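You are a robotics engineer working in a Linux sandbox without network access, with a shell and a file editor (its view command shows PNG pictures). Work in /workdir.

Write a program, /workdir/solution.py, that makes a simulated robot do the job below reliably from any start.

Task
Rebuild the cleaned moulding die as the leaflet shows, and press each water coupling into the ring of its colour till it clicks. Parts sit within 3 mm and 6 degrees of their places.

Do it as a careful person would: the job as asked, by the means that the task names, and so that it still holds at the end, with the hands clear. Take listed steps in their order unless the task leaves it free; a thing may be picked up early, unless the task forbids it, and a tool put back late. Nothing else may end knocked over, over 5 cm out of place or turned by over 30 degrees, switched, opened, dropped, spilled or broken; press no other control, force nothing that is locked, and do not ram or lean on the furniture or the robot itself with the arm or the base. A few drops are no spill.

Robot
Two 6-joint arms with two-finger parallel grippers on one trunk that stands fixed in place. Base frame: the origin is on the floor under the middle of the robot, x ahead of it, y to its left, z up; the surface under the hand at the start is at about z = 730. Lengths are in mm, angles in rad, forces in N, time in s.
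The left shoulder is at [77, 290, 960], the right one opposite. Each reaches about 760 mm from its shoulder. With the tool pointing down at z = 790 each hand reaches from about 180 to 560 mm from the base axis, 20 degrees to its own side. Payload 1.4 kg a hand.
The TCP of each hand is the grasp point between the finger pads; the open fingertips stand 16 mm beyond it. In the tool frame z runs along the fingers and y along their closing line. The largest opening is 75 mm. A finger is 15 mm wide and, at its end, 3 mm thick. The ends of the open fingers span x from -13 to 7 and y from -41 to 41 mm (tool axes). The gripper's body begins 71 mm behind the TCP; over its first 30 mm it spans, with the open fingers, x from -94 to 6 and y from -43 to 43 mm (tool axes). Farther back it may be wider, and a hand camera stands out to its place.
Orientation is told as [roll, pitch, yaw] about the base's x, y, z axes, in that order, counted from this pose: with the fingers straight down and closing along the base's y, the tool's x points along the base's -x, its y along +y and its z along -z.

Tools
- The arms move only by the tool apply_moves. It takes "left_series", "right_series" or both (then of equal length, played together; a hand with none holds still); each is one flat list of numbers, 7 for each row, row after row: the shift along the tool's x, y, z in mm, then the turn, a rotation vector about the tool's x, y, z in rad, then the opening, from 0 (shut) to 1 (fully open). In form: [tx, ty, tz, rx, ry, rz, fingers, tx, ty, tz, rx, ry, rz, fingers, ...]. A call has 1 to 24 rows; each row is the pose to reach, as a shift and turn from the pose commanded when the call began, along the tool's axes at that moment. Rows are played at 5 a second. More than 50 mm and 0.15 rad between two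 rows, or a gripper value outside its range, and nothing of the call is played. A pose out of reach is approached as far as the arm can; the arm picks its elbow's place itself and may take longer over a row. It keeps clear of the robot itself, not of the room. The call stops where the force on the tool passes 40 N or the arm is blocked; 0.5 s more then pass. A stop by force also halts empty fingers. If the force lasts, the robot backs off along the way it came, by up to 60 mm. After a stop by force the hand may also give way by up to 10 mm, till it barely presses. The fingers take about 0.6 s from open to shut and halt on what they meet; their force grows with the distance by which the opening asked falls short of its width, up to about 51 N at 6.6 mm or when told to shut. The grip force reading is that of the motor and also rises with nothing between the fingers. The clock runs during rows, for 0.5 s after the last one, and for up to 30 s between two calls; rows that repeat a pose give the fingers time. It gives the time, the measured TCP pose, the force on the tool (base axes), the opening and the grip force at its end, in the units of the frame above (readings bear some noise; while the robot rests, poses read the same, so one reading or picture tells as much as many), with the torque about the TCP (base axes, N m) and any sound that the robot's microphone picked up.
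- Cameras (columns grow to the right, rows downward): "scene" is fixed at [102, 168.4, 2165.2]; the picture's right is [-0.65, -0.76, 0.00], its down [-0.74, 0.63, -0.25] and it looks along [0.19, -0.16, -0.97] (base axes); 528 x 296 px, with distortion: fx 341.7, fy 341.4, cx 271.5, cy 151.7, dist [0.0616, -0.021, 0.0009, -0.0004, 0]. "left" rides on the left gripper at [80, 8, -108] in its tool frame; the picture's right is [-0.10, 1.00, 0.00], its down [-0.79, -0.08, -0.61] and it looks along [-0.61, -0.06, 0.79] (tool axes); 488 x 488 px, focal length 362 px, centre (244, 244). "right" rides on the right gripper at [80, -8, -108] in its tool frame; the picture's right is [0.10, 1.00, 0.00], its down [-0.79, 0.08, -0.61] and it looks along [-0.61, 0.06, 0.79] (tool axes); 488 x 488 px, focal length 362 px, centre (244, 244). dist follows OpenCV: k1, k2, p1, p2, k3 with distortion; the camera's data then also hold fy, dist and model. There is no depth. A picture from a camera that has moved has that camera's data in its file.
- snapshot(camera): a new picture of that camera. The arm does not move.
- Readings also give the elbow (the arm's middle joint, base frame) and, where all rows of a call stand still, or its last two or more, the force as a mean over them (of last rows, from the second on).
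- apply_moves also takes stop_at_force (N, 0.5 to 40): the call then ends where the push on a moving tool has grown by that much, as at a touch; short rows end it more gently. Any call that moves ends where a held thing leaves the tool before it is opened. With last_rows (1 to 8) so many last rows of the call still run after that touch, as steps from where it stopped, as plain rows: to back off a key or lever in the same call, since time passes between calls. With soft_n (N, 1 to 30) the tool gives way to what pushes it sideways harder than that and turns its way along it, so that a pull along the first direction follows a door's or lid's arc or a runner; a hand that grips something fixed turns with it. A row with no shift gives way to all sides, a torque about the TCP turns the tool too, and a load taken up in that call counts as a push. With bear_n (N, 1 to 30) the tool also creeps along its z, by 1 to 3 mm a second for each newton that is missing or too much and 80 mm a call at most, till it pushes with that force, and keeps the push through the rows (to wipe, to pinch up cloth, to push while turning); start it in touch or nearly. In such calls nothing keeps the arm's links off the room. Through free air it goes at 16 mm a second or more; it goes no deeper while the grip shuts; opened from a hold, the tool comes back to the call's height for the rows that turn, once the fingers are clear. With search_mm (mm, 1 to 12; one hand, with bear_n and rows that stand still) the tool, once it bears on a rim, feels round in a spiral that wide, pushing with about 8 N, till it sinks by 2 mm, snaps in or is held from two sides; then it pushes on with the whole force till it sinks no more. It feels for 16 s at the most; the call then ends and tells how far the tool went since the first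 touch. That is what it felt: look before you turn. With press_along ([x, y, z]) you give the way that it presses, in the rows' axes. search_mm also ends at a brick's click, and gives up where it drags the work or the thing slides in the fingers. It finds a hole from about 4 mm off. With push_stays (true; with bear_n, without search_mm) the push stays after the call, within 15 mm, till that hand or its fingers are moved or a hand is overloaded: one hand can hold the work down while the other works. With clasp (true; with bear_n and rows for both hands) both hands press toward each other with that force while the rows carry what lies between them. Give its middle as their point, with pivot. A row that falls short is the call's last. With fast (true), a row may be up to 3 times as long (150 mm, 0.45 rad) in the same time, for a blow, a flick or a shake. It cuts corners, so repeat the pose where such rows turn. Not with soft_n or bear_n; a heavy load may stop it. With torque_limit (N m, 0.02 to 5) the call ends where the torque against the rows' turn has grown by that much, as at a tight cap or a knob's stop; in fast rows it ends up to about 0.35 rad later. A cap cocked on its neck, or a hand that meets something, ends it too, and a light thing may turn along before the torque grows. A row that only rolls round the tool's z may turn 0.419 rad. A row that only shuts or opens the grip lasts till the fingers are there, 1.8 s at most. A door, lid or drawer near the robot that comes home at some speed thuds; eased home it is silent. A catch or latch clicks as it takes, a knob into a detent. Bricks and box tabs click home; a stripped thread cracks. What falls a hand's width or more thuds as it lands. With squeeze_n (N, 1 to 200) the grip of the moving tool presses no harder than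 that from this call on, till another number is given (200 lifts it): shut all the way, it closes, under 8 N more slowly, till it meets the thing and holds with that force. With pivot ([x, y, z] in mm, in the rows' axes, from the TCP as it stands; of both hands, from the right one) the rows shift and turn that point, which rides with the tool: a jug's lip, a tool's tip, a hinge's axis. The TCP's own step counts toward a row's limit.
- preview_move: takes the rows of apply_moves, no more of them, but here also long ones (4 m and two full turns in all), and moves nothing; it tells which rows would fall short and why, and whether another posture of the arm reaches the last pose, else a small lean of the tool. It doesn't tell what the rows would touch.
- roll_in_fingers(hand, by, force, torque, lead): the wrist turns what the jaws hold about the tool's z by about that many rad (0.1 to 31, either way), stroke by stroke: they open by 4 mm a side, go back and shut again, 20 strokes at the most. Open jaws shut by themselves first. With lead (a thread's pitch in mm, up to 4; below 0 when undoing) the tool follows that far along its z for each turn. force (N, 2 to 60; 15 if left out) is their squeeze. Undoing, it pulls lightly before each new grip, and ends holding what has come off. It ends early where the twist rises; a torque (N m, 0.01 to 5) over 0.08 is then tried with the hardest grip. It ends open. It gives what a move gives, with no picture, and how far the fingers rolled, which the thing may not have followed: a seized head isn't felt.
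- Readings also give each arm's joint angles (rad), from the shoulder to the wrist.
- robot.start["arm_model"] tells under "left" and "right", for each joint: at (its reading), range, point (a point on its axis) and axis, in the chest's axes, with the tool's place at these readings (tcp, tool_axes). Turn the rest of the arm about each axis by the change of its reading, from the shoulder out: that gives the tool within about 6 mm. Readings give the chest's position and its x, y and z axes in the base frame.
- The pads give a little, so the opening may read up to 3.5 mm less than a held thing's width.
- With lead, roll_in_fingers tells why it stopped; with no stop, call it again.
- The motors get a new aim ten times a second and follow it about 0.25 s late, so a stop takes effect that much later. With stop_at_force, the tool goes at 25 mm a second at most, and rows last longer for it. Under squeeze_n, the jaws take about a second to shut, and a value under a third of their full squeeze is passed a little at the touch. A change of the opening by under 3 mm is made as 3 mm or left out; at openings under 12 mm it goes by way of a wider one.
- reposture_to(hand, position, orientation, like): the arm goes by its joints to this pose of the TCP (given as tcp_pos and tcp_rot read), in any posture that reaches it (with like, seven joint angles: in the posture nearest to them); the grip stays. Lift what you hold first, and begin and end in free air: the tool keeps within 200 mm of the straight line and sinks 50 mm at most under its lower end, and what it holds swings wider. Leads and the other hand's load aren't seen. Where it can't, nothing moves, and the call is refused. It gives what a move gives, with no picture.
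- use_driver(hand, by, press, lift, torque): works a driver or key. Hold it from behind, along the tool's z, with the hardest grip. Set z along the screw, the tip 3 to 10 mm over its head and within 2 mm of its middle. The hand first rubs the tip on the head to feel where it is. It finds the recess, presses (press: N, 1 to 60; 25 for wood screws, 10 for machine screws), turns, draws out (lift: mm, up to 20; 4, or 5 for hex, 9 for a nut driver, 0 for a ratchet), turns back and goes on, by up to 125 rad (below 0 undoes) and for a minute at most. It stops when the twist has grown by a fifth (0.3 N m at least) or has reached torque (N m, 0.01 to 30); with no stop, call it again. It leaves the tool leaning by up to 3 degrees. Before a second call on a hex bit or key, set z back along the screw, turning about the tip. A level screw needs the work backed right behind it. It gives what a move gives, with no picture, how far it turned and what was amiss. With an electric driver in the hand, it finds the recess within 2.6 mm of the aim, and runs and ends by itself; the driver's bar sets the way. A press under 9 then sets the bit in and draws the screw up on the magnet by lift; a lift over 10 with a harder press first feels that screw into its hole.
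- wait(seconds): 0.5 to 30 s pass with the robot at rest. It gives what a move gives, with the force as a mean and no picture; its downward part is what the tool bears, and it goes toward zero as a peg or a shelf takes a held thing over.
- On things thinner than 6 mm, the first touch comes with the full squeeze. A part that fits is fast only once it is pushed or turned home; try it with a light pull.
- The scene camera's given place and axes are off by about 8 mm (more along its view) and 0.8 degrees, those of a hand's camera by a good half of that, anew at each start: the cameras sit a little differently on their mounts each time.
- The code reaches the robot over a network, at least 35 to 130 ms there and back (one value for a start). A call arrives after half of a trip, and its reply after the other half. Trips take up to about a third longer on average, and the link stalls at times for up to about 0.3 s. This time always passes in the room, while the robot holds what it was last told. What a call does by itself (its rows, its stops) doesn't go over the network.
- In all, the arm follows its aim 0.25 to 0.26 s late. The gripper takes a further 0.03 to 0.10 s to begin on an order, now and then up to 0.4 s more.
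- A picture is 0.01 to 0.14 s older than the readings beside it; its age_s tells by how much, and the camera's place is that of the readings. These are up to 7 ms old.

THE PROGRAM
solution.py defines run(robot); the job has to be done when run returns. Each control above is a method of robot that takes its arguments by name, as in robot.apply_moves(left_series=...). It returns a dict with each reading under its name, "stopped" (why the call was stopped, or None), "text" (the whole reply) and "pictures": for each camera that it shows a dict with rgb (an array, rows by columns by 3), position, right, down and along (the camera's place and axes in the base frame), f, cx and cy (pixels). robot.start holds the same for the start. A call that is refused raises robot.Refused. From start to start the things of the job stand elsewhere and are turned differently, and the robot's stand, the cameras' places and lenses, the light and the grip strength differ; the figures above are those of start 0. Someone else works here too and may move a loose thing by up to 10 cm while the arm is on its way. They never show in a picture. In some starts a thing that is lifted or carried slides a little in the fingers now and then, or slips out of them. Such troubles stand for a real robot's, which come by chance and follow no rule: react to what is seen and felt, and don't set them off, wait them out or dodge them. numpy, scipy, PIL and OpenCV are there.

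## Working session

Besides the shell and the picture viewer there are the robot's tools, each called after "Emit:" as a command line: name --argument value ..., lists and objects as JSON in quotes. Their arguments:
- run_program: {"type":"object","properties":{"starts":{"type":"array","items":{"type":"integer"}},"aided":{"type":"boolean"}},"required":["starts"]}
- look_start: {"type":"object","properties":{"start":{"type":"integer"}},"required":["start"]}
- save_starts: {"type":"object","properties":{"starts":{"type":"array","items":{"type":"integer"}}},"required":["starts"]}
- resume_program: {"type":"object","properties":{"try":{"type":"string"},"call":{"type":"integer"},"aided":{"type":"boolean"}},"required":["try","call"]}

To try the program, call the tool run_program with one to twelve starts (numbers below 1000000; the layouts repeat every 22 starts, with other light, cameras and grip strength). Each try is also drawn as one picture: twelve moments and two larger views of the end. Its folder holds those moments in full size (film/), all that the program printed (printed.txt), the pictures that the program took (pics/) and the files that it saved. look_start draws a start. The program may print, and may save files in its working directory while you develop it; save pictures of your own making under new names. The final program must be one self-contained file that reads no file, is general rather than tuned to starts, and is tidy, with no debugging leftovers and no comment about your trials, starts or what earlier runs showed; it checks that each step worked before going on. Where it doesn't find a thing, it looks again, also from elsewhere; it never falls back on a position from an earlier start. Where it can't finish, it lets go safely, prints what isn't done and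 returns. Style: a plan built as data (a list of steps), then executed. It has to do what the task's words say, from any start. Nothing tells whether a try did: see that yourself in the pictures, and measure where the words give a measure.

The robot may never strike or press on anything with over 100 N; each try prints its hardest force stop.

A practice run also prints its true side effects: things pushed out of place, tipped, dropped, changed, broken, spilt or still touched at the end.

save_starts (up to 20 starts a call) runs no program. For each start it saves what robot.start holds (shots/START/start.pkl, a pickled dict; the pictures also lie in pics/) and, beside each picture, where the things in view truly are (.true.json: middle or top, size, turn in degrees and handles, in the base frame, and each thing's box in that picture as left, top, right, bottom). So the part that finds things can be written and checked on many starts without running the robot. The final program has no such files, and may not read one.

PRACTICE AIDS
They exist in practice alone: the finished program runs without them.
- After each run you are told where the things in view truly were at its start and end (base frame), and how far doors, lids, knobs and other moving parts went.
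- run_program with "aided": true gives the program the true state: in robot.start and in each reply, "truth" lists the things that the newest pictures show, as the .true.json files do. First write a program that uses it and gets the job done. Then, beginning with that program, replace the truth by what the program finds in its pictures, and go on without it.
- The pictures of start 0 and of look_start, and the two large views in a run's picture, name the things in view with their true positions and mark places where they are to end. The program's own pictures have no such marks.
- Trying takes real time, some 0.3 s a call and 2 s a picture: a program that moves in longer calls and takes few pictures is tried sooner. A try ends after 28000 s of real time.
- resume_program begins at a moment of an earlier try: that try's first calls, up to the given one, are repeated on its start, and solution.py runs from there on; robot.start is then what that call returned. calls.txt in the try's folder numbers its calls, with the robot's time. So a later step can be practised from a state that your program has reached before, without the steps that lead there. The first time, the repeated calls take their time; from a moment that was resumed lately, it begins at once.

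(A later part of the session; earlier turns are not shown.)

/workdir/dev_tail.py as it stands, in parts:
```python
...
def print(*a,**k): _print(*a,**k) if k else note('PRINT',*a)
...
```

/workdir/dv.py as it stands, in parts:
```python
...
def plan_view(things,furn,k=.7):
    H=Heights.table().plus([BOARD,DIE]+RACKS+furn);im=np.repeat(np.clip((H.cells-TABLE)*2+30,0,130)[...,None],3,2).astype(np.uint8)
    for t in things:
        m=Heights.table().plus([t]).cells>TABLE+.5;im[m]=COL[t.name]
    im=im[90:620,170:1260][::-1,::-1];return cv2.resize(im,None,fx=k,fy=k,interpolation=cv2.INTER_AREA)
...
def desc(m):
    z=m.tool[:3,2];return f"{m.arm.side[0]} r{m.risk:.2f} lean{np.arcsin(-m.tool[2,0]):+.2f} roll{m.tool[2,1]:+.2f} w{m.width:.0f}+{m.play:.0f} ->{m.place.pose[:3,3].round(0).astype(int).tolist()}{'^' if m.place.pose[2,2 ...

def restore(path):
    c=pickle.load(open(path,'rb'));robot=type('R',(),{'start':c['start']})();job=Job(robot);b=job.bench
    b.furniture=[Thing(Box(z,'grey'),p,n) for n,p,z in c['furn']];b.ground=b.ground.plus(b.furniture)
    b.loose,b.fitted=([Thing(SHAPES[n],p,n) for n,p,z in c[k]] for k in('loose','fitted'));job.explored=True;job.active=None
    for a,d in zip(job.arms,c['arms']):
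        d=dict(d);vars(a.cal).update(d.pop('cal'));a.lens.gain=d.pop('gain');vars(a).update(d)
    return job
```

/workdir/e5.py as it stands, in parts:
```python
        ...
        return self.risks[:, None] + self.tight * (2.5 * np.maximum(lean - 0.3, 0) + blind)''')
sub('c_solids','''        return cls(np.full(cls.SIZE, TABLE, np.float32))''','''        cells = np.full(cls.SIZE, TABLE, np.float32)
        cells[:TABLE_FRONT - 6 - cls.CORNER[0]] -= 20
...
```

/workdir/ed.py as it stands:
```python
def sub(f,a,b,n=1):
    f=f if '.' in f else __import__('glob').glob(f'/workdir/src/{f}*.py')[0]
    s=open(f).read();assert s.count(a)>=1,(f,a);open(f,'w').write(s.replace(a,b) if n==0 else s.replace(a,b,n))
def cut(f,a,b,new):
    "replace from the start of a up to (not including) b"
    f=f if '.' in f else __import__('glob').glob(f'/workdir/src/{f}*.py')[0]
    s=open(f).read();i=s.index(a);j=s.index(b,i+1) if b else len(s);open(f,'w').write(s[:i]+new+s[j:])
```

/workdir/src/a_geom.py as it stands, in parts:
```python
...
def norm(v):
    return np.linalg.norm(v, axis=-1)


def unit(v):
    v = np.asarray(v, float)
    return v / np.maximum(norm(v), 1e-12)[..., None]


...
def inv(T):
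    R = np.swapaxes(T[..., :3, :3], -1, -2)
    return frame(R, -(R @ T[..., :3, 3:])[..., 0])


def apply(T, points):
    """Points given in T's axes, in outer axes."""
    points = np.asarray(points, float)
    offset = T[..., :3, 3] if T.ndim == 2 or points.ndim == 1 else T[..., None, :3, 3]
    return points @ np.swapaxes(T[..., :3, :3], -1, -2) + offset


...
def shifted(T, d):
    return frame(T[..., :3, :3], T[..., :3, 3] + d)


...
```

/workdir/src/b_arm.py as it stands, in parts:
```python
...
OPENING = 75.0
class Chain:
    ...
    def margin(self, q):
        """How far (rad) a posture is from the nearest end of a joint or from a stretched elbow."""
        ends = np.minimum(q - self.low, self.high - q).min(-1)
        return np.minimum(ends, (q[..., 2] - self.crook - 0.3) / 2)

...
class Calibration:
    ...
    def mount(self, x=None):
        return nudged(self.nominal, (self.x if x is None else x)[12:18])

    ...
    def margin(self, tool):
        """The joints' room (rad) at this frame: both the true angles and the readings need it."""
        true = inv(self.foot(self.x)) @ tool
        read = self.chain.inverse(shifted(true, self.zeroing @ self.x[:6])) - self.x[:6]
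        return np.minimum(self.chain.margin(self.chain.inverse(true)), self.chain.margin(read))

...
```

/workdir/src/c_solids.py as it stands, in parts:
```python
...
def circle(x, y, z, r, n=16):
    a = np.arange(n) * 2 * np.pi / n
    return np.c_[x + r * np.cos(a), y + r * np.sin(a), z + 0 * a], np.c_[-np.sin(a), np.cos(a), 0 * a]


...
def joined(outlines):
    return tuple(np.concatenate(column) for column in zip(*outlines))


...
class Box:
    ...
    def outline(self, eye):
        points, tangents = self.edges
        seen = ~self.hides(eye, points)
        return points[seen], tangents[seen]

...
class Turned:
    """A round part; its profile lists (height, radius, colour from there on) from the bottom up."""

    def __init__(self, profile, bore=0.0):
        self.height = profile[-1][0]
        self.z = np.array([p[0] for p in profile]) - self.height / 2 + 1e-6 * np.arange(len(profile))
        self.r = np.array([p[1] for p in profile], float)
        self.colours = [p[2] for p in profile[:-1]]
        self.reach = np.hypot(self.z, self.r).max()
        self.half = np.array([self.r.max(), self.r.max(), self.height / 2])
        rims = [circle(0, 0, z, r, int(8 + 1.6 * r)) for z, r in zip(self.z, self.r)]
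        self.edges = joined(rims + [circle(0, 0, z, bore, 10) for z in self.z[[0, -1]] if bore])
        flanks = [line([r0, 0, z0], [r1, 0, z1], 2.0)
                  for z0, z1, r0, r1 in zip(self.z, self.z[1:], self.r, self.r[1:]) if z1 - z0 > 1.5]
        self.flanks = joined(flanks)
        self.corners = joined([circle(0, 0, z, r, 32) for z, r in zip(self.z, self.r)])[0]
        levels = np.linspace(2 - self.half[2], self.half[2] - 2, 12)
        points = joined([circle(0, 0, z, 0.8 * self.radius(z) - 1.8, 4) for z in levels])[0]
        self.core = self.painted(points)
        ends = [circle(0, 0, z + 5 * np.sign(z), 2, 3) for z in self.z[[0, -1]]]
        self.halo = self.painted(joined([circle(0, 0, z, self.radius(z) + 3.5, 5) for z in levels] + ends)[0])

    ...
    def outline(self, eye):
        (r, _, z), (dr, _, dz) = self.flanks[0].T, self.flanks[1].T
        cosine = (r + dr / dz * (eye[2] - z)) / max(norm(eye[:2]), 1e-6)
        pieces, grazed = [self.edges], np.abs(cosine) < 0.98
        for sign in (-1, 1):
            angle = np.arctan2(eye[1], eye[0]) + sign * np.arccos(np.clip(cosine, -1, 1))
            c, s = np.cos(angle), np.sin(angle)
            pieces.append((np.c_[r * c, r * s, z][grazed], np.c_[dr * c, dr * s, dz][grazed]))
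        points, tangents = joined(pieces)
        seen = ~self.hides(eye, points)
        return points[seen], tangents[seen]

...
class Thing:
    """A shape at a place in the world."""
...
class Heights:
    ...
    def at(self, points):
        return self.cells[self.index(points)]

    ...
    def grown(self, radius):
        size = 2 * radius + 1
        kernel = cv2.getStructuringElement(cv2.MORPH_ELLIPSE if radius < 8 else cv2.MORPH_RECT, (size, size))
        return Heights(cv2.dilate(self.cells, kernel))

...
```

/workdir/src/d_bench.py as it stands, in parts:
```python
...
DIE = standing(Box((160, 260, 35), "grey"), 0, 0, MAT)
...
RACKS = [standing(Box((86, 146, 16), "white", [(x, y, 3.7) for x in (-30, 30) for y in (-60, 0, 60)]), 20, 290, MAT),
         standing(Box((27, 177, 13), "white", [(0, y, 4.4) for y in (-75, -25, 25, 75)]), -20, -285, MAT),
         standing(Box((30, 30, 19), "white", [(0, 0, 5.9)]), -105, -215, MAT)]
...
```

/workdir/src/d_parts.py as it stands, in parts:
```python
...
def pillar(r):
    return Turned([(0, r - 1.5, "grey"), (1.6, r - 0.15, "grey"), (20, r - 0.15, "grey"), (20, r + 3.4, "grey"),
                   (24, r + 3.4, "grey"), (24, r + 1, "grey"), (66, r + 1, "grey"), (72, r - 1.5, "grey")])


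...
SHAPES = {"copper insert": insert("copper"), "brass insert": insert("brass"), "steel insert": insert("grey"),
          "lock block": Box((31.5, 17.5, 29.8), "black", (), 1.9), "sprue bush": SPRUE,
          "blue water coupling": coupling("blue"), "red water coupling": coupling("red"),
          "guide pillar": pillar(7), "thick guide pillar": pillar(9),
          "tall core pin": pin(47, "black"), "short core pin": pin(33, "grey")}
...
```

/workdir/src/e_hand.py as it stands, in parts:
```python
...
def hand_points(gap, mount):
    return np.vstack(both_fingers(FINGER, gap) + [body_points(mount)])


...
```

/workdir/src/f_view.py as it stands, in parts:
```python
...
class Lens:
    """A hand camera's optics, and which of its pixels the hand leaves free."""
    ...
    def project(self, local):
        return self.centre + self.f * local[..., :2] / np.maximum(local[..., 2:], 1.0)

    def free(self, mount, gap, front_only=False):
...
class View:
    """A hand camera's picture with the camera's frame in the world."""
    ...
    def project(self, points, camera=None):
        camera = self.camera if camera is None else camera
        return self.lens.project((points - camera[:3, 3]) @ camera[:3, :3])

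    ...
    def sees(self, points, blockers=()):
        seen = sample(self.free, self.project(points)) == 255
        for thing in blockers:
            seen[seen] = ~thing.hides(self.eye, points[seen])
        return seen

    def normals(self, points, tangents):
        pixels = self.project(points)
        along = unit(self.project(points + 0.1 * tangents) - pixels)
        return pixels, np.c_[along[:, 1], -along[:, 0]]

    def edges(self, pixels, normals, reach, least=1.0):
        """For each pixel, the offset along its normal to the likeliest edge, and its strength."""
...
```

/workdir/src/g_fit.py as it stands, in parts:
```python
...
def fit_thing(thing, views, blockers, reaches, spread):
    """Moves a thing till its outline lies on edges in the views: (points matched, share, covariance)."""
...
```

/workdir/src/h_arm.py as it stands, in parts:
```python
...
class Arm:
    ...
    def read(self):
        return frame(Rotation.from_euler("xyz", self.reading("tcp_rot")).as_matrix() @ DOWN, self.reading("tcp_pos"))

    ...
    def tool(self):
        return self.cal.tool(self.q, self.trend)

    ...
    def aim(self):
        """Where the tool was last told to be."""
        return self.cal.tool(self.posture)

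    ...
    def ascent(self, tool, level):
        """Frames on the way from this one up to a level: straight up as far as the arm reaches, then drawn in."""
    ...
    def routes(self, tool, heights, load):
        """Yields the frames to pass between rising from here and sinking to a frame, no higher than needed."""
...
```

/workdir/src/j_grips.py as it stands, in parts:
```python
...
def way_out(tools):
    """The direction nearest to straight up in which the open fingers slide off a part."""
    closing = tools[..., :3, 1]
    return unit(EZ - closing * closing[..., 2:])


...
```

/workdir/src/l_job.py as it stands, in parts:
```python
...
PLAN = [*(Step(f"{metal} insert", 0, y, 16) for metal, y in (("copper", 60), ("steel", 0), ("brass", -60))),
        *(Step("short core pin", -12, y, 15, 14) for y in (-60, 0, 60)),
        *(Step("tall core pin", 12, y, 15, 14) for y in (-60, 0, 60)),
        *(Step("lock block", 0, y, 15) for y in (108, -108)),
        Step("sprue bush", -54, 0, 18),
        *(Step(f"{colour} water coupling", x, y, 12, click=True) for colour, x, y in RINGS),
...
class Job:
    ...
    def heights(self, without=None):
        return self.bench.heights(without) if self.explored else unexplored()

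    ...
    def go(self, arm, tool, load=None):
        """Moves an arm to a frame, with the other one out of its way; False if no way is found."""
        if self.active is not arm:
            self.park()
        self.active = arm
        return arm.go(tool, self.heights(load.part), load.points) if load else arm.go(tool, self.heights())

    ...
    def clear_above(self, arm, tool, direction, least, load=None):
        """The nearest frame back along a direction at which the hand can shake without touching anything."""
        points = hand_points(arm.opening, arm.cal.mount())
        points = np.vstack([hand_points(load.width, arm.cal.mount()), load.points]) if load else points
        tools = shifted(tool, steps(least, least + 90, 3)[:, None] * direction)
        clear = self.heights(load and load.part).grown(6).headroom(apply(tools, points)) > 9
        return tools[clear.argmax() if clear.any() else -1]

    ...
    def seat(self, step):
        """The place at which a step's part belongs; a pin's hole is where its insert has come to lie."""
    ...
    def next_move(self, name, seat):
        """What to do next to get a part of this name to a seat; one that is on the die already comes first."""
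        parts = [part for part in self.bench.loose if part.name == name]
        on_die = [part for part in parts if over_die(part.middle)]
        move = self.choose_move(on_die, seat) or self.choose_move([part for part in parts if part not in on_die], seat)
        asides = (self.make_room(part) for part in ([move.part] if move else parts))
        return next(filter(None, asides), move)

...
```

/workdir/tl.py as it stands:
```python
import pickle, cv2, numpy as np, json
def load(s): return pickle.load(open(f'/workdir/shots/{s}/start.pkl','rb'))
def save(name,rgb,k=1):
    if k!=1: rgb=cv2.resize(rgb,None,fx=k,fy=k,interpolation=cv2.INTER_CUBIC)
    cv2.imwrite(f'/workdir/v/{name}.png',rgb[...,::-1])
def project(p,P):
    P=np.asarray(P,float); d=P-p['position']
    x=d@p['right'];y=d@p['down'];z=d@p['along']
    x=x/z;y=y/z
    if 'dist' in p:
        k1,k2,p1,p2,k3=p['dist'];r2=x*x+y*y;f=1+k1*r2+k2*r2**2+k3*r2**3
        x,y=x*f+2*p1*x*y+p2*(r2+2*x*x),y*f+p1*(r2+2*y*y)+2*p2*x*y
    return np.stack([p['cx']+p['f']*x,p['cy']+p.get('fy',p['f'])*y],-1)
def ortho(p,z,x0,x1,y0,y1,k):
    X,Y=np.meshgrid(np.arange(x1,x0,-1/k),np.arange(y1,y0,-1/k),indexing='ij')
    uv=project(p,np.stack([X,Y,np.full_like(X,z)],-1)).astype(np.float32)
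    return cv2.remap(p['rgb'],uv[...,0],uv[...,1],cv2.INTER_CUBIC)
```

```bash
cd /workdir && cat > recs.py <<'E'
from PIL import Image
import json,collections,os
LENS=Lens(dict(f=361.6,cx=244,cy=244,rgb=np.zeros((488,488,3))))
def recs(pat=('runs/024*',)):
    for d in sorted(sum([_g.glob(p) for p in pat],[])):
        try: R=pickle.load(open(d+'/recs.pkl','rb'))
        except Exception as e: continue
        for r in R:
            p=f"{d}/pics/{r['pic']:03d}_{r['side']}.png"
            if not os.path.exists(p): continue
            j=json.load(open(p[:-3]+'json'));L=Lens(dict(f=j.get('f',361.6),cx=244,cy=244,rgb=np.zeros((488,488,3))))
            r['dir']=d;r['view']=View(np.array(Image.open(p).convert('RGB')),L,r['camera'],L.free(r['mount'],r['gap'],r['tag']=='hand'))
            W=r['tool']@r['fit'] if r['tag']=='hand' else r['fit'];r['W']=W
            T=[(norm(np.array(t['centre'])-r['die']-W[:3,3]),i) for i,t in enumerate(r['truth'] or []) if t['name']==r['name']]
            r['err']=min(T)[0] if T else 999;r['t']=r['truth'][min(T)[1]] if T else None
            yield r
E
cat > t11.py <<'E'
exec(open('dv.py').read());exec(open('recs.py').read())
acc=collections.defaultdict(lambda:collections.defaultdict(list))
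for r in recs(('runs/024*','runs/018*','runs/017*')):
    sh=SHAPES[r['name']]
    if r['err']>2.5 or isinstance(sh,Box): continue
    v=r['view'];th=Thing(sh,r['fit']);P,T=th.outline(v.eye);seen=v.sees(P);P,T=P[seen],T[seen]
    if len(P)<6: continue
    px,n=v.normals(P,T);off,st=v.edges(px,n,2,1.5);tol=max(.7,.45*361.6/norm(v.eye-th.middle));m=(st>0)&(abs(off)<tol)
    L=apply(inv(th.pose),P);Tl=T@th.pose[:3,:3];fl=abs(Tl[:,2])>.1
    # outward normal sign
    c=v.project(apply(th.pose,L*[0,0,1]));sg=np.sign(((px-c)*n).sum(1))
    for l,f,k,o,s_,g in zip(L,fl,m,off,st,sg):
        z=l[2]+sh.half[2]
        key=('flank',int(np.searchsorted(sh.z,l[2]))) if f else ('rim',round(z,1),round(norm(l[:2]),1))
        acc[r['name']][key].append((k,o*g*norm(v.eye-th.middle)/361.6 if s_>0 else np.nan))
for n,a in acc.items():
    print(n,' | '.join(f"{k} n{len(x)} {np.mean([y[0] for y in x]):.2f} {np.nanmedian([y[1] for y in x]):+.2f}".replace('np.float64','') for k,x in sorted(a.items())))
E
ulimit -v 2500000; time python3 t11.py 2>&1 | tail -12
```

```text
/workdir/t11.py:17: RuntimeWarning: All-NaN slice encountered
  print(n,' | '.join(f"{k} n{len(x)} {np.mean([y[0] for y in x]):.2f} {np.nanmedian([y[1] for y in x]):+.2f}".replace('np.float64','') for k,x in sorted(a.items())))
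tall core pin ('flank', 1) n6 0.17 -0.17 | ('flank', 2) n80 0.20 +0.02 | ('flank', 4) n175 0.19 +0.02 | ('flank', 5) n31 0.19 -0.35 | ('rim', (0.0), (2.3)) n18 0.22 +0.08 | ('rim', (1.8), (3.6)) n79 0.24 -0.02 | ('rim', (15.0), (6.0)) n83 0.14 +0.10 | ('rim', (43.0), (6.0)) n92 0.27 +0.09 | ('rim', (47.0), (4.5)) n128 0.28 -0.04
blue water coupling ('flank', 1) n6 0.33 -0.55 | ('flank', 2) n30 0.53 -0.03 | ('flank', 4) n28 0.32 -0.47 | ('flank', 6) n18 0.67 -0.17 | ('flank', 8) n12 0.50 -0.14 | ('rim', (-0.0), (2.5)) n15 0.07 -0.47 | ('rim', (-0.0), (3.0)) n21 0.05 +0.75 | ('rim', (1.5), (4.2)) n24 0.50 -0.06 | ('rim', (12.0), (4.2)) n16 0.00 +nan | ('rim', (12.0), (8.4)) n46 0.00 +nan | ('rim', (28.0), (8.4)) n28 0.43 +0.31 | ('rim', (34.0), (4.5)) n24 0.62 -0.02 | ('rim', (34.0), (5.5)) n33 0.45 -0.12 | ('rim', (37.0), (5.5)) n27 0.30 -0.20 | ('rim', (38.0), (4.5)) n24 0.50 +0.20
red water coupling ('flank', 1) n2 0.00 +nan | ('flank', 2) n20 0.05 -0.59 | ('flank', 4) n8 0.00 +nan | ('flank', 8) n4 0.25 +0.37 | ('rim', (0.0), (2.5)) n20 0.00 +0.68 | ('rim', (0.0), (3.0)) n24 0.12 +0.21 | ('rim', (1.5), (4.2)) n25 0.04 +0.01 | ('rim', (12.0), (4.2)) n16 0.00 +0.09 | ('rim', (12.0), (8.4)) n26 0.12 +0.05 | ('rim', (28.0), (8.4)) n15 0.13 -0.53 | ('rim', (34.0), (4.5)) n7 0.29 +0.01 | ('rim', (34.0), (5.5)) n8 0.38 +0.20 | ('rim', (37.0), (5.5)) n9 0.33 +0.18 | ('rim', (38.0), (4.5)) n2 0.00 +nan
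guide pillar ('flank', 1) n8 0.25 +0.06 | ('flank', 2) n170 0.31 +0.11 | ('flank', 4) n79 0.23 -0.17 | ('flank', 6) n675 0.15 -0.03 | ('flank', 7) n155 0.26 +0.09 | ('rim', (0.0), (5.5)) n39 0.10 +0.03 | ('rim', (1.6), (6.8)) n166 0.34 +0.02 | ('rim', (1.6), (6.9)) n109 0.28 -0.07 | ('rim', (20.0), (6.8)) n10 0.10 +0.18 | ('rim', (20.0), (10.4)) n335 0.29 -0.06 | ('rim', (24.0), (8.0)) n247 0.22 -0.24 | ('rim', (24.0), (10.4)) n372 0.26 -0.05 | ('rim', (66.0), (8.0)) n330 0.17 +0.04 | ('rim', (72.0), (5.5)) n425 0.20 +0.02
thick guide pillar ('flank', 1) n2 0.50 +0.06 | ('flank', 2) n36 0.00 +0.70 | ('flank', 4) n9 0.00 +nan | ('flank', 6) n100 0.07 +0.55 | ('flank', 7) n29 0.31 -0.11 | ('rim', (0.0), (7.5)) n10 0.00 +nan | ('rim', (1.6), (8.8)) n31 0.10 -0.22 | ('rim', (1.6), (8.9)) n29 0.24 +0.05 | ('rim', (20.0), (12.4)) n65 0.23 -0.38 | ('rim', (24.0), (10.0)) n50 0.02 +0.60 | ('rim', (24.0), (12.4)) n68 0.13 +0.44 | ('rim', (66.0), (10.0)) n65 0.17 -0.07 | ('rim', (72.0), (7.5)) n90 0.23 +0.02
sprue bush ('flank', 2) n8 0.12 -0.17 | ('flank', 4) n24 0.17 -0.51 | ('rim', (-0.0), (4.5)) n7 0.00 +0.81 | ('rim', (1.3), (5.6)) n15 0.07 -0.04 | ('rim', (18.0), (14.0)) n34 0.18 -0.10 | ('rim', (30.0), (14.0)) n68 0.25 -0.22 | ('rim', (31.0), (2.6)) n30 0.50 -0.23 | ('rim', (31.0), (13.3)) n85 0.32 +0.05
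short core pin ('flank', 1) n8 0.12 -0.53 | ('flank', 2) n118 0.22 +0.01 | ('flank', 4) n172 0.19 -0.07 | ('flank', 5) n49 0.39 -0.02 | ('rim', (-0.0), (2.3)) n38 0.21 +0.24 | ('rim', (1.8), (3.6)) n159 0.24 -0.04 | ('rim', (15.0), (3.6)) n24 0.04 +0.21 | ('rim', (15.0), (6.0)) n258 0.20 -0.07 | ('rim', (29.0), (6.0)) n385 0.18 +0.12 | ('rim', (33.0), (4.5)) n529 0.21 -0.05
real	0m6.306s
user	0m4.203s
sys	0m0.991s
```

```bash
cd /workdir && sed -i "s/{r\['pic'\]:03d}/{r['pic']+1:03d}/" recs.py && ulimit -v 2500000; time python3 t11.py 2>&1 | tail -8 | sed 's/[(),]//g'
```

```text
  printn' | '.joinf"{k} n{lenx} {np.mean[y[0] for y in x]:.2f} {np.nanmedian[y[1] for y in x]:+.2f}".replace'np.float64''' for kx in sorteda.items
tall core pin 'flank' 1 n8 0.00 +nan | 'flank' 2 n68 0.09 -0.51 | 'flank' 4 n173 0.16 +0.04 | 'flank' 5 n32 0.12 +0.26 | 'rim' -0.0 2.3 n24 0.08 -0.03 | 'rim' 1.8 3.6 n65 0.18 +0.03 | 'rim' 15.0 6.0 n77 0.26 +0.00 | 'rim' 43.0 6.0 n91 0.19 +0.10 | 'rim' 47.0 4.5 n125 0.10 +0.36
sprue bush 'rim' 1.3 5.6 n14 0.21 -0.13 | 'rim' 18.0 14.0 n33 0.27 -0.09 | 'rim' 30.0 14.0 n68 0.09 +0.11 | 'rim' 31.0 2.6 n30 0.00 +0.66 | 'rim' 31.0 13.3 n76 0.08 -0.46
blue water coupling 'flank' 1 n12 0.08 -0.20 | 'flank' 2 n60 0.03 -0.37 | 'flank' 4 n85 0.08 -0.28 | 'flank' 6 n16 0.25 +0.08 | 'flank' 8 n18 0.33 +0.26 | 'rim' 0.0 2.5 n52 0.17 -0.26 | 'rim' 0.0 3.0 n63 0.11 -0.23 | 'rim' 1.5 4.2 n61 0.07 -0.14 | 'rim' 12.0 4.2 n48 0.08 +0.04 | 'rim' 12.0 8.4 n95 0.06 -0.11 | 'rim' 28.0 8.4 n64 0.16 +0.29 | 'rim' 34.0 4.5 n37 0.19 +0.01 | 'rim' 34.0 5.5 n54 0.20 +0.29 | 'rim' 37.0 5.5 n50 0.20 +0.26 | 'rim' 38.0 4.5 n27 0.26 +0.22
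red water coupling 'flank' 1 n12 0.25 +0.09 | 'flank' 2 n60 0.38 -0.03 | 'flank' 4 n83 0.30 +0.15 | 'flank' 6 n12 0.50 +0.11 | 'flank' 8 n22 0.18 +0.01 | 'rim' 0.0 2.5 n55 0.25 +0.01 | 'rim' 0.0 3.0 n67 0.19 +0.07 | 'rim' 1.5 4.2 n59 0.32 +0.10 | 'rim' 12.0 4.2 n40 0.50 +0.00 | 'rim' 12.0 8.4 n93 0.16 -0.05 | 'rim' 28.0 8.4 n63 0.43 +0.04 | 'rim' 34.0 4.5 n43 0.30 -0.26 | 'rim' 34.0 5.5 n59 0.24 -0.34 | 'rim' 37.0 5.5 n53 0.19 +0.11 | 'rim' 38.0 4.5 n25 0.04 +0.58
guide pillar 'flank' 1 n8 0.38 -0.32 | 'flank' 2 n208 0.41 +0.13 | 'flank' 4 n105 0.22 -0.17 | 'flank' 6 n1022 0.23 -0.01 | 'flank' 7 n221 0.29 -0.09 | 'rim' 0.0 5.5 n23 0.13 -0.54 | 'rim' 1.6 6.8 n250 0.36 -0.06 | 'rim' 1.6 6.9 n137 0.23 -0.17 | 'rim' 20.0 10.4 n471 0.27 -0.20 | 'rim' 24.0 8.0 n366 0.22 -0.03 | 'rim' 24.0 10.4 n537 0.26 -0.07 | 'rim' 66.0 8.0 n493 0.19 -0.07 | 'rim' 72.0 5.5 n632 0.23 -0.11
thick guide pillar 'flank' 1 n2 0.00 +nan | 'flank' 2 n40 0.28 +0.17 | 'flank' 4 n20 0.15 +0.28 | 'flank' 6 n265 0.21 -0.09 | 'flank' 7 n54 0.41 +0.31 | 'rim' 0.0 7.5 n20 0.00 +nan | 'rim' 1.6 8.8 n48 0.04 -0.62 | 'rim' 1.6 8.9 n59 0.14 -0.21 | 'rim' 20.0 8.8 n7 0.14 -0.06 | 'rim' 20.0 8.9 n5 0.00 +nan | 'rim' 20.0 12.4 n119 0.17 -0.22 | 'rim' 24.0 10.0 n83 0.20 -0.18 | 'rim' 24.0 12.4 n125 0.27 +0.06 | 'rim' 66.0 10.0 n133 0.21 -0.00 | 'rim' 72.0 7.5 n166 0.28 -0.13
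short core pin 'flank' 1 n20 0.10 -0.47 | 'flank' 2 n196 0.16 +0.04 | 'flank' 4 n353 0.17 +0.01 | 'flank' 5 n94 0.19 -0.17 | 'rim' -0.0 2.3 n75 0.15 -0.01 | 'rim' 1.8 3.6 n232 0.26 +0.00 | 'rim' 15.0 3.6 n32 0.00 +0.64 | 'rim' 15.0 6.0 n417 0.15 +0.14 | 'rim' 29.0 6.0 n632 0.16 +0.16 | 'rim' 33.0 4.5 n839 0.19 +0.07
real	0m5.352s
user	0m3.763s
sys	0m0.847s
```

```bash
cd /workdir && ls runs/024_start0/pics | grep png | sort -n | sed -n '38,50p' | tr '\n' ' '; echo; grep -n snapshot runs/024_start0/calls.txt | sed -n '35,48p' | tr '\n' ' '; echo; grep "fit " runs/024_start0/log.txt | head -5 | cut -c1-60; cat runs/024_start0/pics/$(ls runs/024_start0/pics | grep json | sort -n | sed -n 44p) | head -c 700
```

```text
167_right.png 171_right.png 176_right.png 180_right.png 189_left.png 215_left.png 219_left.png 223_left.png 227_left.png 231_left.png 235_left.png 240_left.png 244_left.png 
142:142 185.1 s snapshot 146:146 189.8 s snapshot 150:150 195.5 s snapshot 154:154 202.0 s snapshot 161:161 229.4 s snapshot 185:185 257.2 s snapshot 189:189 263.0 s snapshot 193:193 269.7 s snapshot 196:196 273.1 s snapshot 200:200 279.0 s snapshot 204:204 284.5 s snapshot 208:208 289.2 s snapshot 212:212 296.8 s snapshot 231:231 323.4 s snapshot 
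[161 229s]   fit see pic 161 share 0.91 d [0.8 -0.5 -0.4] [1
[212 297s]   fit see pic 212 share 0.83 d [0.1 -0.7 -0.7] [1
[231 323s]   fit hand pic 231 share 0.90 d [-0.2 0.1 0.4] [0
[235 334s]   fit hand pic 235 share 0.90 d [-0.0 -0.0 0.1] [
[251 349s]   fit see pic 251 share 0.92 d [0.2 -0.5 -1.2] [1
{"position": [196.5, 67.7, 932.0], "right": [-0.4913, 0.8707, -0.019], "down": [0.5309, 0.3167, 0.786], "along": [0.6905, 0.376, -0.6179], "f": 361.6, "cx": 244.0, "cy": 244.0, "age_s": 0.028}
```

```bash
cd /workdir && python3 - <<'E'
from ed import *
cut('recs.py',"        for r in R:","            if not os","""        C=[int(l.split()[0]) for l in open(d+'/calls.txt') if 'snapshot' in l]
        F=sorted((p for p in _g.glob(d+'/pics/*.png') if '/000_' not in p),key=lambda p:int(p.split('/')[-1].split('_')[0]))
        M=dict(zip(C,F)) if len(C)==len(F) else {}
        for r in R:
            p=M.get(r['pic'],'none')
""")
E
ulimit -v 2500000; time python3 t11.py 2>&1 | tail -8 | sed 's/[(),]//g;s/'"'"'//g'
```

```text
Traceback most recent call last:
  File "/workdir/t11.py" line 3 in <module>
    for r in recsruns/024*runs/018*runs/017*:
             ~~~~^^^^^^^^^^^^^^^^^^^^^^^^^^^^^^^^^^^^^^^
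  File "<string>" line 14 in recs
numpy._core._exceptions._ArrayMemoryError: Unable to allocate 5.45 MiB for an array with shape 488 488 3 and data type float64
real	0m19.248s
user	0m14.822s
sys	0m2.338s
```

```bash
cd /workdir && sed -i "s/r\['dir'\]=d;r\['view'\]/r=dict(r);r['dir']=d;r['path']=p;r['view']/" recs.py; ulimit -v 2500000; time python3 t11.py 2>&1 | tail -8 | sed 's/[(),]//g;s/'"'"'//g'
```

```text
short core pin flank 1 n72 0.75 +0.08 | flank 2 n1788 0.51 +0.19 | flank 4 n2311 0.74 +0.13 | flank 5 n900 0.84 +0.03 | rim 0.0 2.3 n310 0.60 +0.01 | rim 1.8 3.6 n2278 0.59 +0.09 | rim 15.0 3.6 n172 0.56 +0.02 | rim 15.0 6.0 n2832 0.80 +0.03 | rim 29.0 6.0 n4029 0.48 +0.06 | rim 33.0 4.5 n5764 0.83 +0.03
tall core pin flank 1 n112 0.89 +0.00 | flank 2 n1095 0.79 +0.02 | flank 4 n2626 0.88 -0.14 | flank 5 n489 0.91 -0.08 | rim 0.0 2.3 n327 0.84 -0.04 | rim 1.8 3.6 n1123 0.62 -0.01 | rim 15.0 3.6 n48 0.52 +0.37 | rim 15.0 6.0 n1272 0.82 -0.10 | rim 43.0 6.0 n1493 0.45 -0.03 | rim 47.0 4.5 n2004 0.80 -0.07
sprue bush flank 2 n72 0.62 +0.02 | flank 4 n314 0.81 -0.13 | rim 0.0 4.5 n51 0.80 +0.00 | rim 1.3 5.6 n168 0.70 +0.05 | rim 18.0 14.0 n568 0.79 -0.24 | rim 30.0 14.0 n1060 0.88 -0.03 | rim 31.0 2.6 n420 0.99 +0.18 | rim 31.0 13.3 n1173 0.78 +0.04
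blue water coupling flank 1 n91 0.92 -0.08 | flank 2 n422 0.87 +0.09 | flank 4 n610 0.91 -0.11 | flank 6 n222 0.88 -0.15 | flank 8 n176 0.77 -0.22 | rim 0.0 2.5 n245 0.78 +0.06 | rim 0.0 3.0 n359 0.83 -0.03 | rim 1.5 4.2 n401 0.53 +0.08 | rim 12.0 4.2 n184 0.93 +0.04 | rim 12.0 8.4 n651 0.79 -0.07 | rim 28.0 4.5 n87 0.95 -0.04 | rim 28.0 8.4 n546 0.71 -0.19 | rim 34.0 4.5 n286 0.70 +0.08 | rim 34.0 5.5 n472 0.66 -0.11 | rim 37.0 5.5 n443 0.69 +0.11 | rim 38.0 2.5 n99 0.90 +0.19 | rim 38.0 4.5 n392 0.66 -0.10
red water coupling flank 1 n38 0.95 -0.15 | flank 2 n210 0.79 +0.10 | flank 4 n271 0.76 -0.18 | flank 6 n50 0.74 -0.08 | flank 8 n72 0.60 -0.27 | rim 0.0 2.5 n179 0.68 +0.23 | rim 0.0 3.0 n221 0.84 -0.01 | rim 1.5 4.2 n208 0.46 +0.11 | rim 12.0 4.2 n128 0.76 +0.26 | rim 12.0 8.4 n318 0.69 -0.22 | rim 28.0 8.4 n220 0.64 -0.21 | rim 34.0 4.5 n141 0.61 +0.08 | rim 34.0 5.5 n188 0.75 +0.01 | rim 37.0 5.5 n175 0.59 +0.06 | rim 38.0 4.5 n92 0.72 -0.24
guide pillar flank 1 n64 0.62 +0.00 | flank 2 n1588 0.73 +0.15 | flank 4 n660 0.78 -0.02 | flank 6 n5920 0.85 +0.04 | flank 7 n1471 0.76 -0.08 | rim 0.0 5.5 n287 0.55 +0.01 | rim 1.6 6.8 n1665 0.71 +0.07 | rim 1.6 6.9 n972 0.66 +0.08 | rim 20.0 6.8 n46 0.91 -0.02 | rim 20.0 6.9 n13 0.92 -0.04 | rim 20.0 10.4 n3239 0.66 -0.05 | rim 24.0 8.0 n2374 0.62 -0.27 | rim 24.0 10.4 n3475 0.78 +0.00 | rim 66.0 8.0 n3187 0.47 +0.06 | rim 72.0 5.5 n4288 0.52 -0.23
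thick guide pillar flank 1 n34 0.76 -0.01 | flank 2 n473 0.77 +0.19 | flank 4 n180 0.82 +0.05 | flank 6 n2028 0.83 +0.02 | flank 7 n436 0.68 -0.05 | rim 0.0 7.5 n213 0.79 +0.04 | rim 1.6 8.8 n421 0.67 +0.07 | rim 1.6 8.9 n446 0.64 +0.06 | rim 20.0 8.8 n27 0.89 +0.04 | rim 20.0 8.9 n30 0.83 +0.07 | rim 20.0 12.4 n960 0.66 -0.07 | rim 24.0 10.0 n729 0.58 -0.19 | rim 24.0 12.4 n1049 0.71 +0.05 | rim 66.0 10.0 n1041 0.42 +0.06 | rim 72.0 7.5 n1317 0.51 -0.20
real	0m37.687s
user	0m33.652s
sys	0m1.210s
```

```bash
cd /workdir && python3 - <<'E'
from ed import *
cut('c_solids','''        rims = [circle(0, 0, z, r, int(8''','''        flanks = [line''','''        rims = [circle(0, 0, z, r, int(8 + 1.6 * r)) for z, r in zip(self.z, self.r)]
        bores = [circle(0, 0, z, bore, 10) for z in self.z[[0, -1]] if bore]
        self.edges = joined(rims + bores)
        slopes = np.arctan2(np.diff(self.r), np.diff(self.z))
        blunt = np.r_[False, np.abs(np.diff(slopes)) < 0.5, [False] * (1 + len(bores))]
        self.blunt = np.repeat(blunt, [len(points) for points, _ in rims + bores])
''')
sub('c_solids','''        pieces, grazed = [self.edges], np.abs(cosine) < 0.98
''','''        shown = ~self.blunt | ((unit(self.edges[0] * [1, 1, 0]) * unit(eye - self.edges[0])).sum(1) < 0.2)
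        pieces, grazed = [[column[shown] for column in self.edges]], np.abs(cosine) < 0.98
''')
sub('c_solids','''    """A round part; its profile lists (height, radius, colour from there on) from the bottom up."""''','''    """A round part; its profile lists (height, radius, colour from there on) from the bottom up.

    A blunt rim shows only where it is seen against the background.
    """''')
sub('d_parts','(72, r - 1.5, "grey")','(72, r - 1.8, "grey")')
E
cat > t12.py <<'E'
exec(open('dv.py').read());exec(open('recs.py').read())
rng=np.random.default_rng(0);out=collections.defaultdict(list);cnt=collections.Counter()
for r in recs(('runs/024*','runs/018*','runs/017*')):
    sh=SHAPES[r['name']]
    if r['err']>2.5 or r['tag']!='see': continue
    cnt[r['dir'],r['name']]+=1
    if cnt[r['dir'],r['name']]>10: continue
    v=r['view'];sp=[4,4,.4,.012,.012,.1]
    def near(p):
        t=Thing(sh,p);c,s,_=fit_thing(t,[v],[DIE]+RACKS,(5,4,3,2,2),sp);return s*min(1,c/30),t.pose,c
    s,p,c=near(r['prior'] if norm(r['prior'][:3,3]-r['fit'][:3,3])<3 else r['fit'])
    ns=[]
    for k in range(3):
        a=rng.uniform(0,7);ns.append(near(shifted(r['fit'],rng.uniform(14,25)*np.array([np.cos(a),np.sin(a),0])))[0])
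    out[r['name']].append((r['share'],s,c,*ns))
for n,x in out.items():
    x=np.array(x);print(f"{n:22s} n{len(x)} old",np.percentile(x[:,0],[0,5,20,50]).round(2),'new',np.percentile(x[:,1],[0,5,20,50]).round(2),'cnt',np.percentile(x[:,2],[0,10,50]),'null',np.percentile(x[:,3:],[50,90,98,100]).round(2))
E
ulimit -v 2500000; time python3 t12.py 2>&1 | tail -12
```

```text
copper insert          n30 old [0.67 0.8  0.87 0.9 ] new [0.65 0.78 0.85 0.89] cnt [60.  76.8 98.5] null [0.09 0.33 0.38 0.41]
steel insert           n29 old [0.79 0.81 0.84 0.88] new [0.76 0.79 0.82 0.88] cnt [71. 74. 92.] null [0.08 0.26 0.32 0.35]
brass insert           n26 old [0.7  0.74 0.87 0.92] new [0.65 0.72 0.81 0.91] cnt [60.  72.  97.5] null [0.09 0.29 0.34 0.36]
short core pin         n97 old [0.38 0.47 0.56 0.68] new [0.37 0.49 0.58 0.72] cnt [27. 34. 42.] null [0.03 0.13 0.21 0.35]
tall core pin          n81 old [0.26 0.58 0.71 0.79] new [0.35 0.47 0.7  0.82] cnt [23. 39. 63.] null [0.06 0.23 0.38 0.46]
lock block             n76 old [0.48 0.64 0.72 0.81] new [0.45 0.62 0.69 0.8 ] cnt [24. 35. 45.] null [0.07 0.29 0.54 0.63]
sprue bush             n25 old [0.59 0.77 0.8  0.83] new [0.59 0.75 0.79 0.83] cnt [54. 64. 80.] null [0.05 0.11 0.16 0.24]
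blue water coupling    n20 old [0.56 0.63 0.66 0.76] new [0.46 0.54 0.64 0.75] cnt [49.  73.6 91. ] null [0.06 0.19 0.28 0.33]
red water coupling     n10 old [0.64 0.65 0.68 0.71] new [0.36 0.5  0.68 0.7 ] cnt [48.  72.3 87.5] null [0.07 0.23 0.26 0.29]
guide pillar           n41 old [0.54 0.59 0.66 0.73] new [0.33 0.6  0.71 0.78] cnt [40. 83. 98.] null [0.11 0.28 0.34 0.36]
thick guide pillar     n27 old [0.39 0.51 0.57 0.68] new [0.43 0.56 0.65 0.76] cnt [ 66.  83. 102.] null [0.11 0.23 0.28 0.33]
real	0m44.254s
user	0m42.284s
sys	0m1.527s
```

```bash
cd /workdir && python3 - <<'E'
import re,glob
for d in sorted(glob.glob('runs/017*')+glob.glob('runs/024*')):
    L=open(d+'/log.txt').read().split('\n');tk=None;g=0
    for i,l in enumerate(L):
        m=re.match(r'\[(\d+) (\d+)s\] *(.*)',l)
        if not m: continue
        if m[3].startswith('TAKE'): tk=m[3]
        if m[3].startswith('grip 0'): g=int(m[2])
        if m[3].startswith('PRINT') and 'left the tool' in l:
            s=next((x for x in L[i:i+60] if 'SEARCHED' in x),'')
            print(d[5:],f'+{int(m[2])-g}s',re.sub(r' up.*->',' ->',tk[5:]),'||',re.sub(r'.*SEARCHED [a-z ]*','',s)[:150])
E
```

```text
024_start0 +5s copper insert [-99.9 209.8 -20.0] -> [0.0 60.0 -1.0] 1 || [-80.5 194.6 41.5] new [('copper insert', [-98.3, 208.1, -19.9], 1.0, 0.9)] missing []
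024_start0 +5s brass insert [113.1 297.1 -19.9] -> [0.0 -60.0 -1.0] 1 || [128.8 295.5 63.2] new [('brass insert', [112.3, 297.3, -20.0], 1.0, 0.8)] missing []
024_start1 +6s copper insert [111.0 259.1 -19.9] -> [0.0 60.0 -1.0] 1 || [10.1 214.6 77.0] new [('copper insert', [38.5, 201.4, -10.2], 0.83, 0.68), ('tall core pin', [-5.3, 196.3, -28.7], -0.0, 0.67)] missing []
024_start1 +6s tall core pin [-16.5 390.9 -11.5] -> [12.3 -0.1 22.5] 1 || [46.2 254.5 64.2] new [] missing ['tall core pin']
024_start1 +9s tall core pin [-124.3 147.8 -29.1] -> [-150.0 -90.0 -11.5] 1 || [-149.9 -87.0 63.2] new [('tall core pin', [-149.2, -113.1, -28.6], -0.02, 0.75)] missing ['tall core pin']
024_start1 +21s tall core pin [-149.2 -113.1 -28.6] -> [-150.0 90.0 -11.5] 1 || [-146.9 93.5 4.9] new [('tall core pin', [-150.3, 119.3, -28.9], -0.0, 0.76)] missing ['tall core pin']
024_start5 +5s tall core pin [126.8 125.6 -11.5] -> [12.0 59.8 22.5] 1 || [125.9 127.0 63.7] new [('tall core pin', [122.8, 127.8, -11.5], 1.0, 0.78)] missing []
024_start7 +9s short core pin [-126.1 150.5 -28.9] -> [-56.0 -54.0 16.5] 1 || [-79.2 27.0 60.0] new [('short core pin', [-89.0, 42.3, -29.1], 0.0, 0.61)] missing ['short core pin', 'short core pin']
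```

```bash
cd /workdir && cat > t13.py <<'E'
exec(open('dv.py').read())
job=restore(_g.glob('runs/024_start7/ck2_*.pkl')[0]);b=job.bench
step=PLAN[2];seat=job.seat(step);t=time.time();m=job.next_move(step.name,seat);print(desc(m),time.time()-t)
arm=m.arm;arm.opening=min(m.width+2*m.play,OPENING);hover=job.clear_above(arm,m.tool,way_out(m.tool),25);print(hover[:3,3],m.tool[:3,3],'margin',arm.cal.margin(hover),arm.cal.margin(m.tool))
H=job.heights();G=H.grown(8);pts=hand_points(arm.opening,arm.cal.mount())
for level in (-20,5,30,50,70,90,110,135,160):
    d=arm.ascent(hover,level);P=apply(d[-1],pts);h=P[:,2]-G.at(P);print(level,d[:,:3,3].round(),arm.cal.margin(d),h.min().round(),P[h.argmin()].round(),pts[h.argmin()])
print(len(list(arm.routes(hover,H,np.zeros((0,3))))))
print([(f.name,f.pose[:3,3]) for f in b.furniture])
save('a',plan_view(b.loose+b.fitted,b.furniture,1))
E
ulimit -v 2500000; python3 t13.py; grep PREVIEW runs/024_start7/log.txt | head -3 | cut -c1-300
```

```text
l r2.57 lean+0.56 roll-0.14 w44+9 ->[-125, -90, -20]^ 23.45158839225769
[131.89  388.606   9.559] [130.024 385.769 -15.209] margin 0.023160503277260935 0.06999619643048693
-20 [[132. 389.  10.]] [0.023] -5.0 [149. 411. -11.] [ 7.  31.  15.5]
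5 [[132. 389.  10.]] [0.023] -5.0 [149. 411. -11.] [ 7.  31.  15.5]
30 [[132. 389.  18.]
 [122. 387.  30.]] [0.013 0.091] 13.0 [141. 412.   9.] [ 7.  34.  15.5]
50 [[132. 389.  19.]
 [122. 387.  50.]] [0.011 0.063] 33.0 [141. 412.  29.] [ 7.  34.  15.5]
70 [[132. 389.  19.]
 [112. 385.  70.]] [0.011 0.108] 52.0 [130. 407.  49.] [ 7.  31.  15.5]
90 [[132. 389.  19.]
 [112. 385.  90.]] [0.011 0.068] 72.0 [130. 407.  69.] [ 7.  31.  15.5]
110 [[132. 389.  19.]
 [102. 383. 110.]] [0.01  0.099] 91.0 [120. 405.  89.] [ 7.  31.  15.5]
135 [[132. 389.  19.]
 [ 93. 381. 135.]] [0.01  0.107] 118.0 [116. 403. 117.] [ 1.25 34.   15.5 ]
160 [[132. 389.  19.]
 [ 83. 379. 160.]] [0.01  0.103] 150.0 [111. 399. 145.] [-4.5 34.  15.5]
24
[('leaflet', array([278.881, 131.468,  89.83 ])), ('case', array([ -37.529, -568.086,  -28.021]))]
```

```bash
cd /workdir && python3 -c "
import cv2,numpy as np
ims=[cv2.resize(cv2.imread(f'runs/024_start{s}/pics/000_scene.png')[40:290,130:430],None,fx=2.4,fy=2.4,interpolation=cv2.INTER_CUBIC) for s in (7,5)]
cv2.imwrite('v/b.png',np.hstack(ims))"
```

```text
(no output)
```

View /workdir/v/a.png

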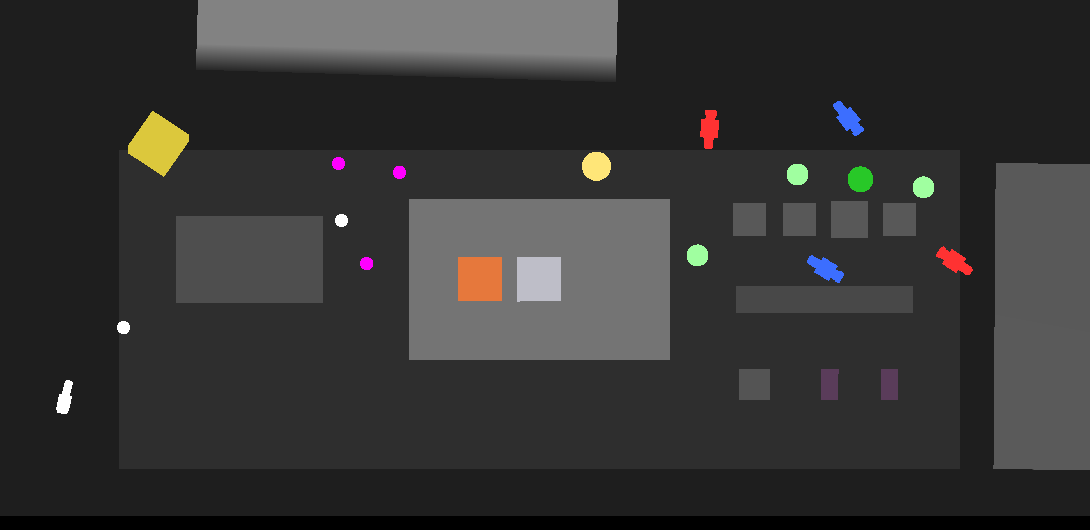

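View /workdir/v/b.png

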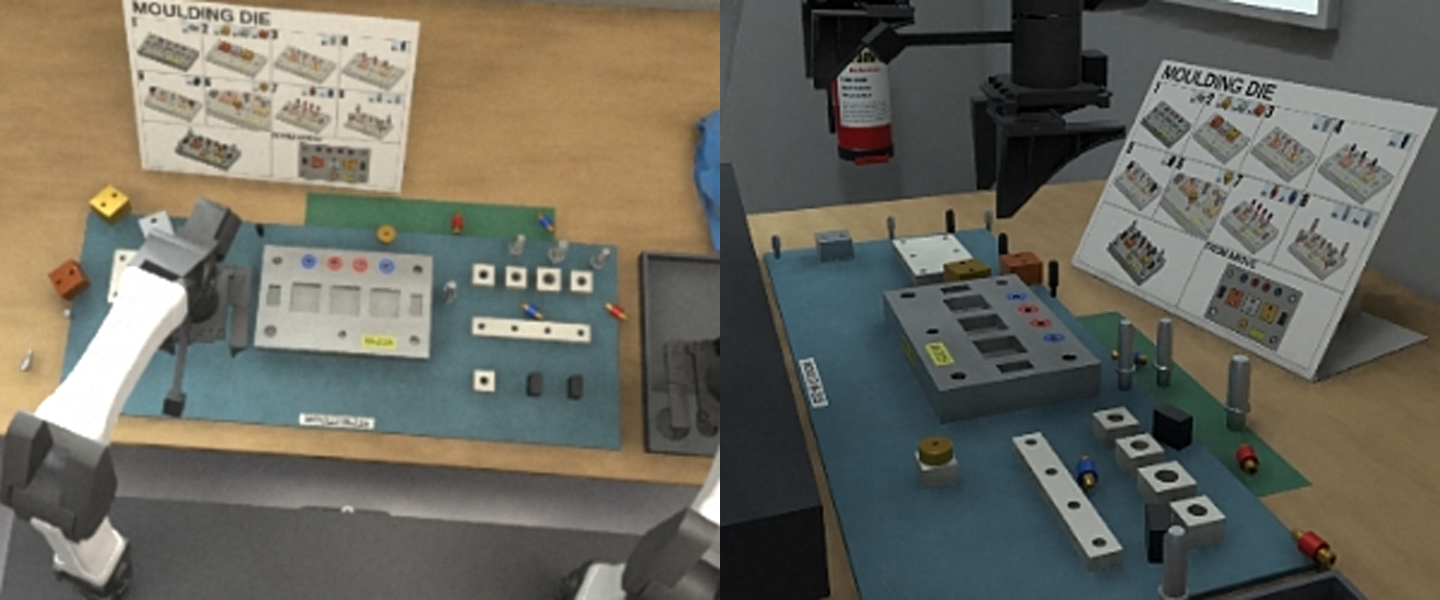

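```bash
cd /workdir && cat src/[a-w]_*.py > /tmp/cur.py; diff /tmp/cur.py runs/024_start7/solution.py | head -40 | cut -c1-150; grep -n "^\[25[45] " runs/024_start7/log.txt | cut -c1-200; sed -n '250,262p' runs/024_start7/calls.txt
```

```text
347,350c347
<     """A round part; its profile lists (height, radius, colour from there on) from the bottom up.
< 
<     A blunt rim shows only where it is seen against the background.
<     """
---
>     """A round part; its profile lists (height, radius, colour from there on) from the bottom up."""
360,364c357
<         bores = [circle(0, 0, z, bore, 10) for z in self.z[[0, -1]] if bore]
<         self.edges = joined(rims + bores)
<         slopes = np.arctan2(np.diff(self.r), np.diff(self.z))
<         blunt = np.r_[False, np.abs(np.diff(slopes)) < 0.5, [False] * (1 + len(bores))]
<         self.blunt = np.repeat(blunt, [len(points) for points, _ in rims + bores])
---
>         self.edges = joined(rims + [circle(0, 0, z, bore, 10) for z in self.z[[0, -1]] if bore])
400,401c393
<         shown = ~self.blunt | ((unit(self.edges[0] * [1, 1, 0]) * unit(eye - self.edges[0])).sum(1) < 0.2)
<         pieces, grazed = [[column[shown] for column in self.edges]], np.abs(cosine) < 0.98
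---
>         pieces, grazed = [self.edges], np.abs(cosine) < 0.98
541c533
<                    (24, r + 3.4, "grey"), (24, r + 1, "grey"), (66, r + 1, "grey"), (72, r - 1.8, "grey")])
---
>                    (24, r + 3.4, "grey"), (24, r + 1, "grey"), (66, r + 1, "grey"), (72, r - 1.5, "grey")])
1970c1962
<             heights = [0] if place.click else [0, 1.5, 3, 5, 8] if place.depth else [0, 1.5, 3]
---
>             heights = [0] if place.click else [0, 1.5, 3] + [5, 8] * (place.depth > 0)
2169a2162,2259
> 
> ONLY=None;RESUME=None;LIMIT=4500
> SIG={(246.6, -479.4, 965.7): 0, (289.6, -421.1, 965.1): 1, (291.6, -417.1, 961.6): 2, (261.0, -466.6, 964.6): 3, (286.5, -423.9, 963.4): 4, (349.8, 
> 
> 
> # ===== dev tail
> import pickle,time,glob,traceback,re
> np.set_printoptions(precision=1,suppress=True,linewidth=200,formatter=dict(float=lambda x:f'{x:.1f}'))
> LOG=open('log.txt','w');SHEET=[];RECS=[];ST=dict(call=0,t=0,pic=0,tag='',job=None,step=0,truth=None);T0=time.time()
> _print=print
> def print(*a,**k): _print(*a,**k) if k else note('PRINT',*a)
46:[255 346s]   align True 214 moved [-0.2 -0.5 -0.1]
47:[255 346s]   fit see pic 255 share 0.93 d [0.2 0.2 -0.5] [-0.0 -0.1 0.4] at [0.2 0.2 -1.5] ERR [0.2 0.2 -0.5] tilt 0/0
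48:[255 346s] RESULT True
49:[255 346s] STEP 2 brass insert 0 -60 real 311
50:[255 346s]  TAKE brass insert [135.5 381.2 -20.7] up0.97 left risk 2.57 lean +0.56 roll -0.14 w44+9 held [-3.0 0.0 8.5] -> [-125.0 -90.0 -20.0] 1
51:[255 346s]   NO ROUTE [131.9 388.6 9.6]
52:[255 346s]  took False
53:[255 346s]  TAKE brass insert [135.5 381.2 -20.7] up0.97 left risk 2.86 lean +0.63 roll +0.22 w44+9 held [-7.0 0.0 13.5] -> [-125.0 -90.0 -20.0] 1
54:[255 346s]   NO ROUTE [133.3 366.1 10.1]
55:[255 346s]  took False
250 340.4 s apply_moves
251 341.6 s apply_moves
252 342.6 s apply_moves
253 343.9 s apply_moves
254 345.6 s apply_moves
255 345.6 s snapshot
256 375.7 s preview_move
257 377.8 s apply_moves
258 379.6 s apply_moves
259 379.6 s snapshot
260 379.9 s preview_move
261 383.1 s apply_moves
262 386.8 s apply_moves
```

```bash
cd /workdir && cat >> t13.py <<'E'
arm.reply=dict(arm.reply);arm.reply['left_finger_gap']=54.
R=list(arm.routes(hover,H,np.zeros((0,3))));print(len(R),arm.aim[:3,3],arm.refused)
for r in R[:3]: print(r[:,:3,3].round())
class F:
    def preview_move(s,**k): print('preview');return dict(text='fall short')
arm.robot=F();print(arm.in_step,arm.go(hover,H))
E
sed -i 's/^for level in (-20.*/for level in ():/' t13.py; ulimit -v 2500000; python3 t13.py | tail -22
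```

```text
l r2.57 lean+0.56 roll-0.14 w44+9 ->[-125, -90, -20]^ 23.323671340942383
[131.89  388.606   9.559] [130.024 385.769 -15.209] margin 0.023160503277260935 0.06999619643048693
24
[('leaflet', array([278.881, 131.468,  89.83 ])), ('case', array([ -37.529, -568.086,  -28.021]))]
0 [ 1.03  -0.459 45.568] []
True False
```

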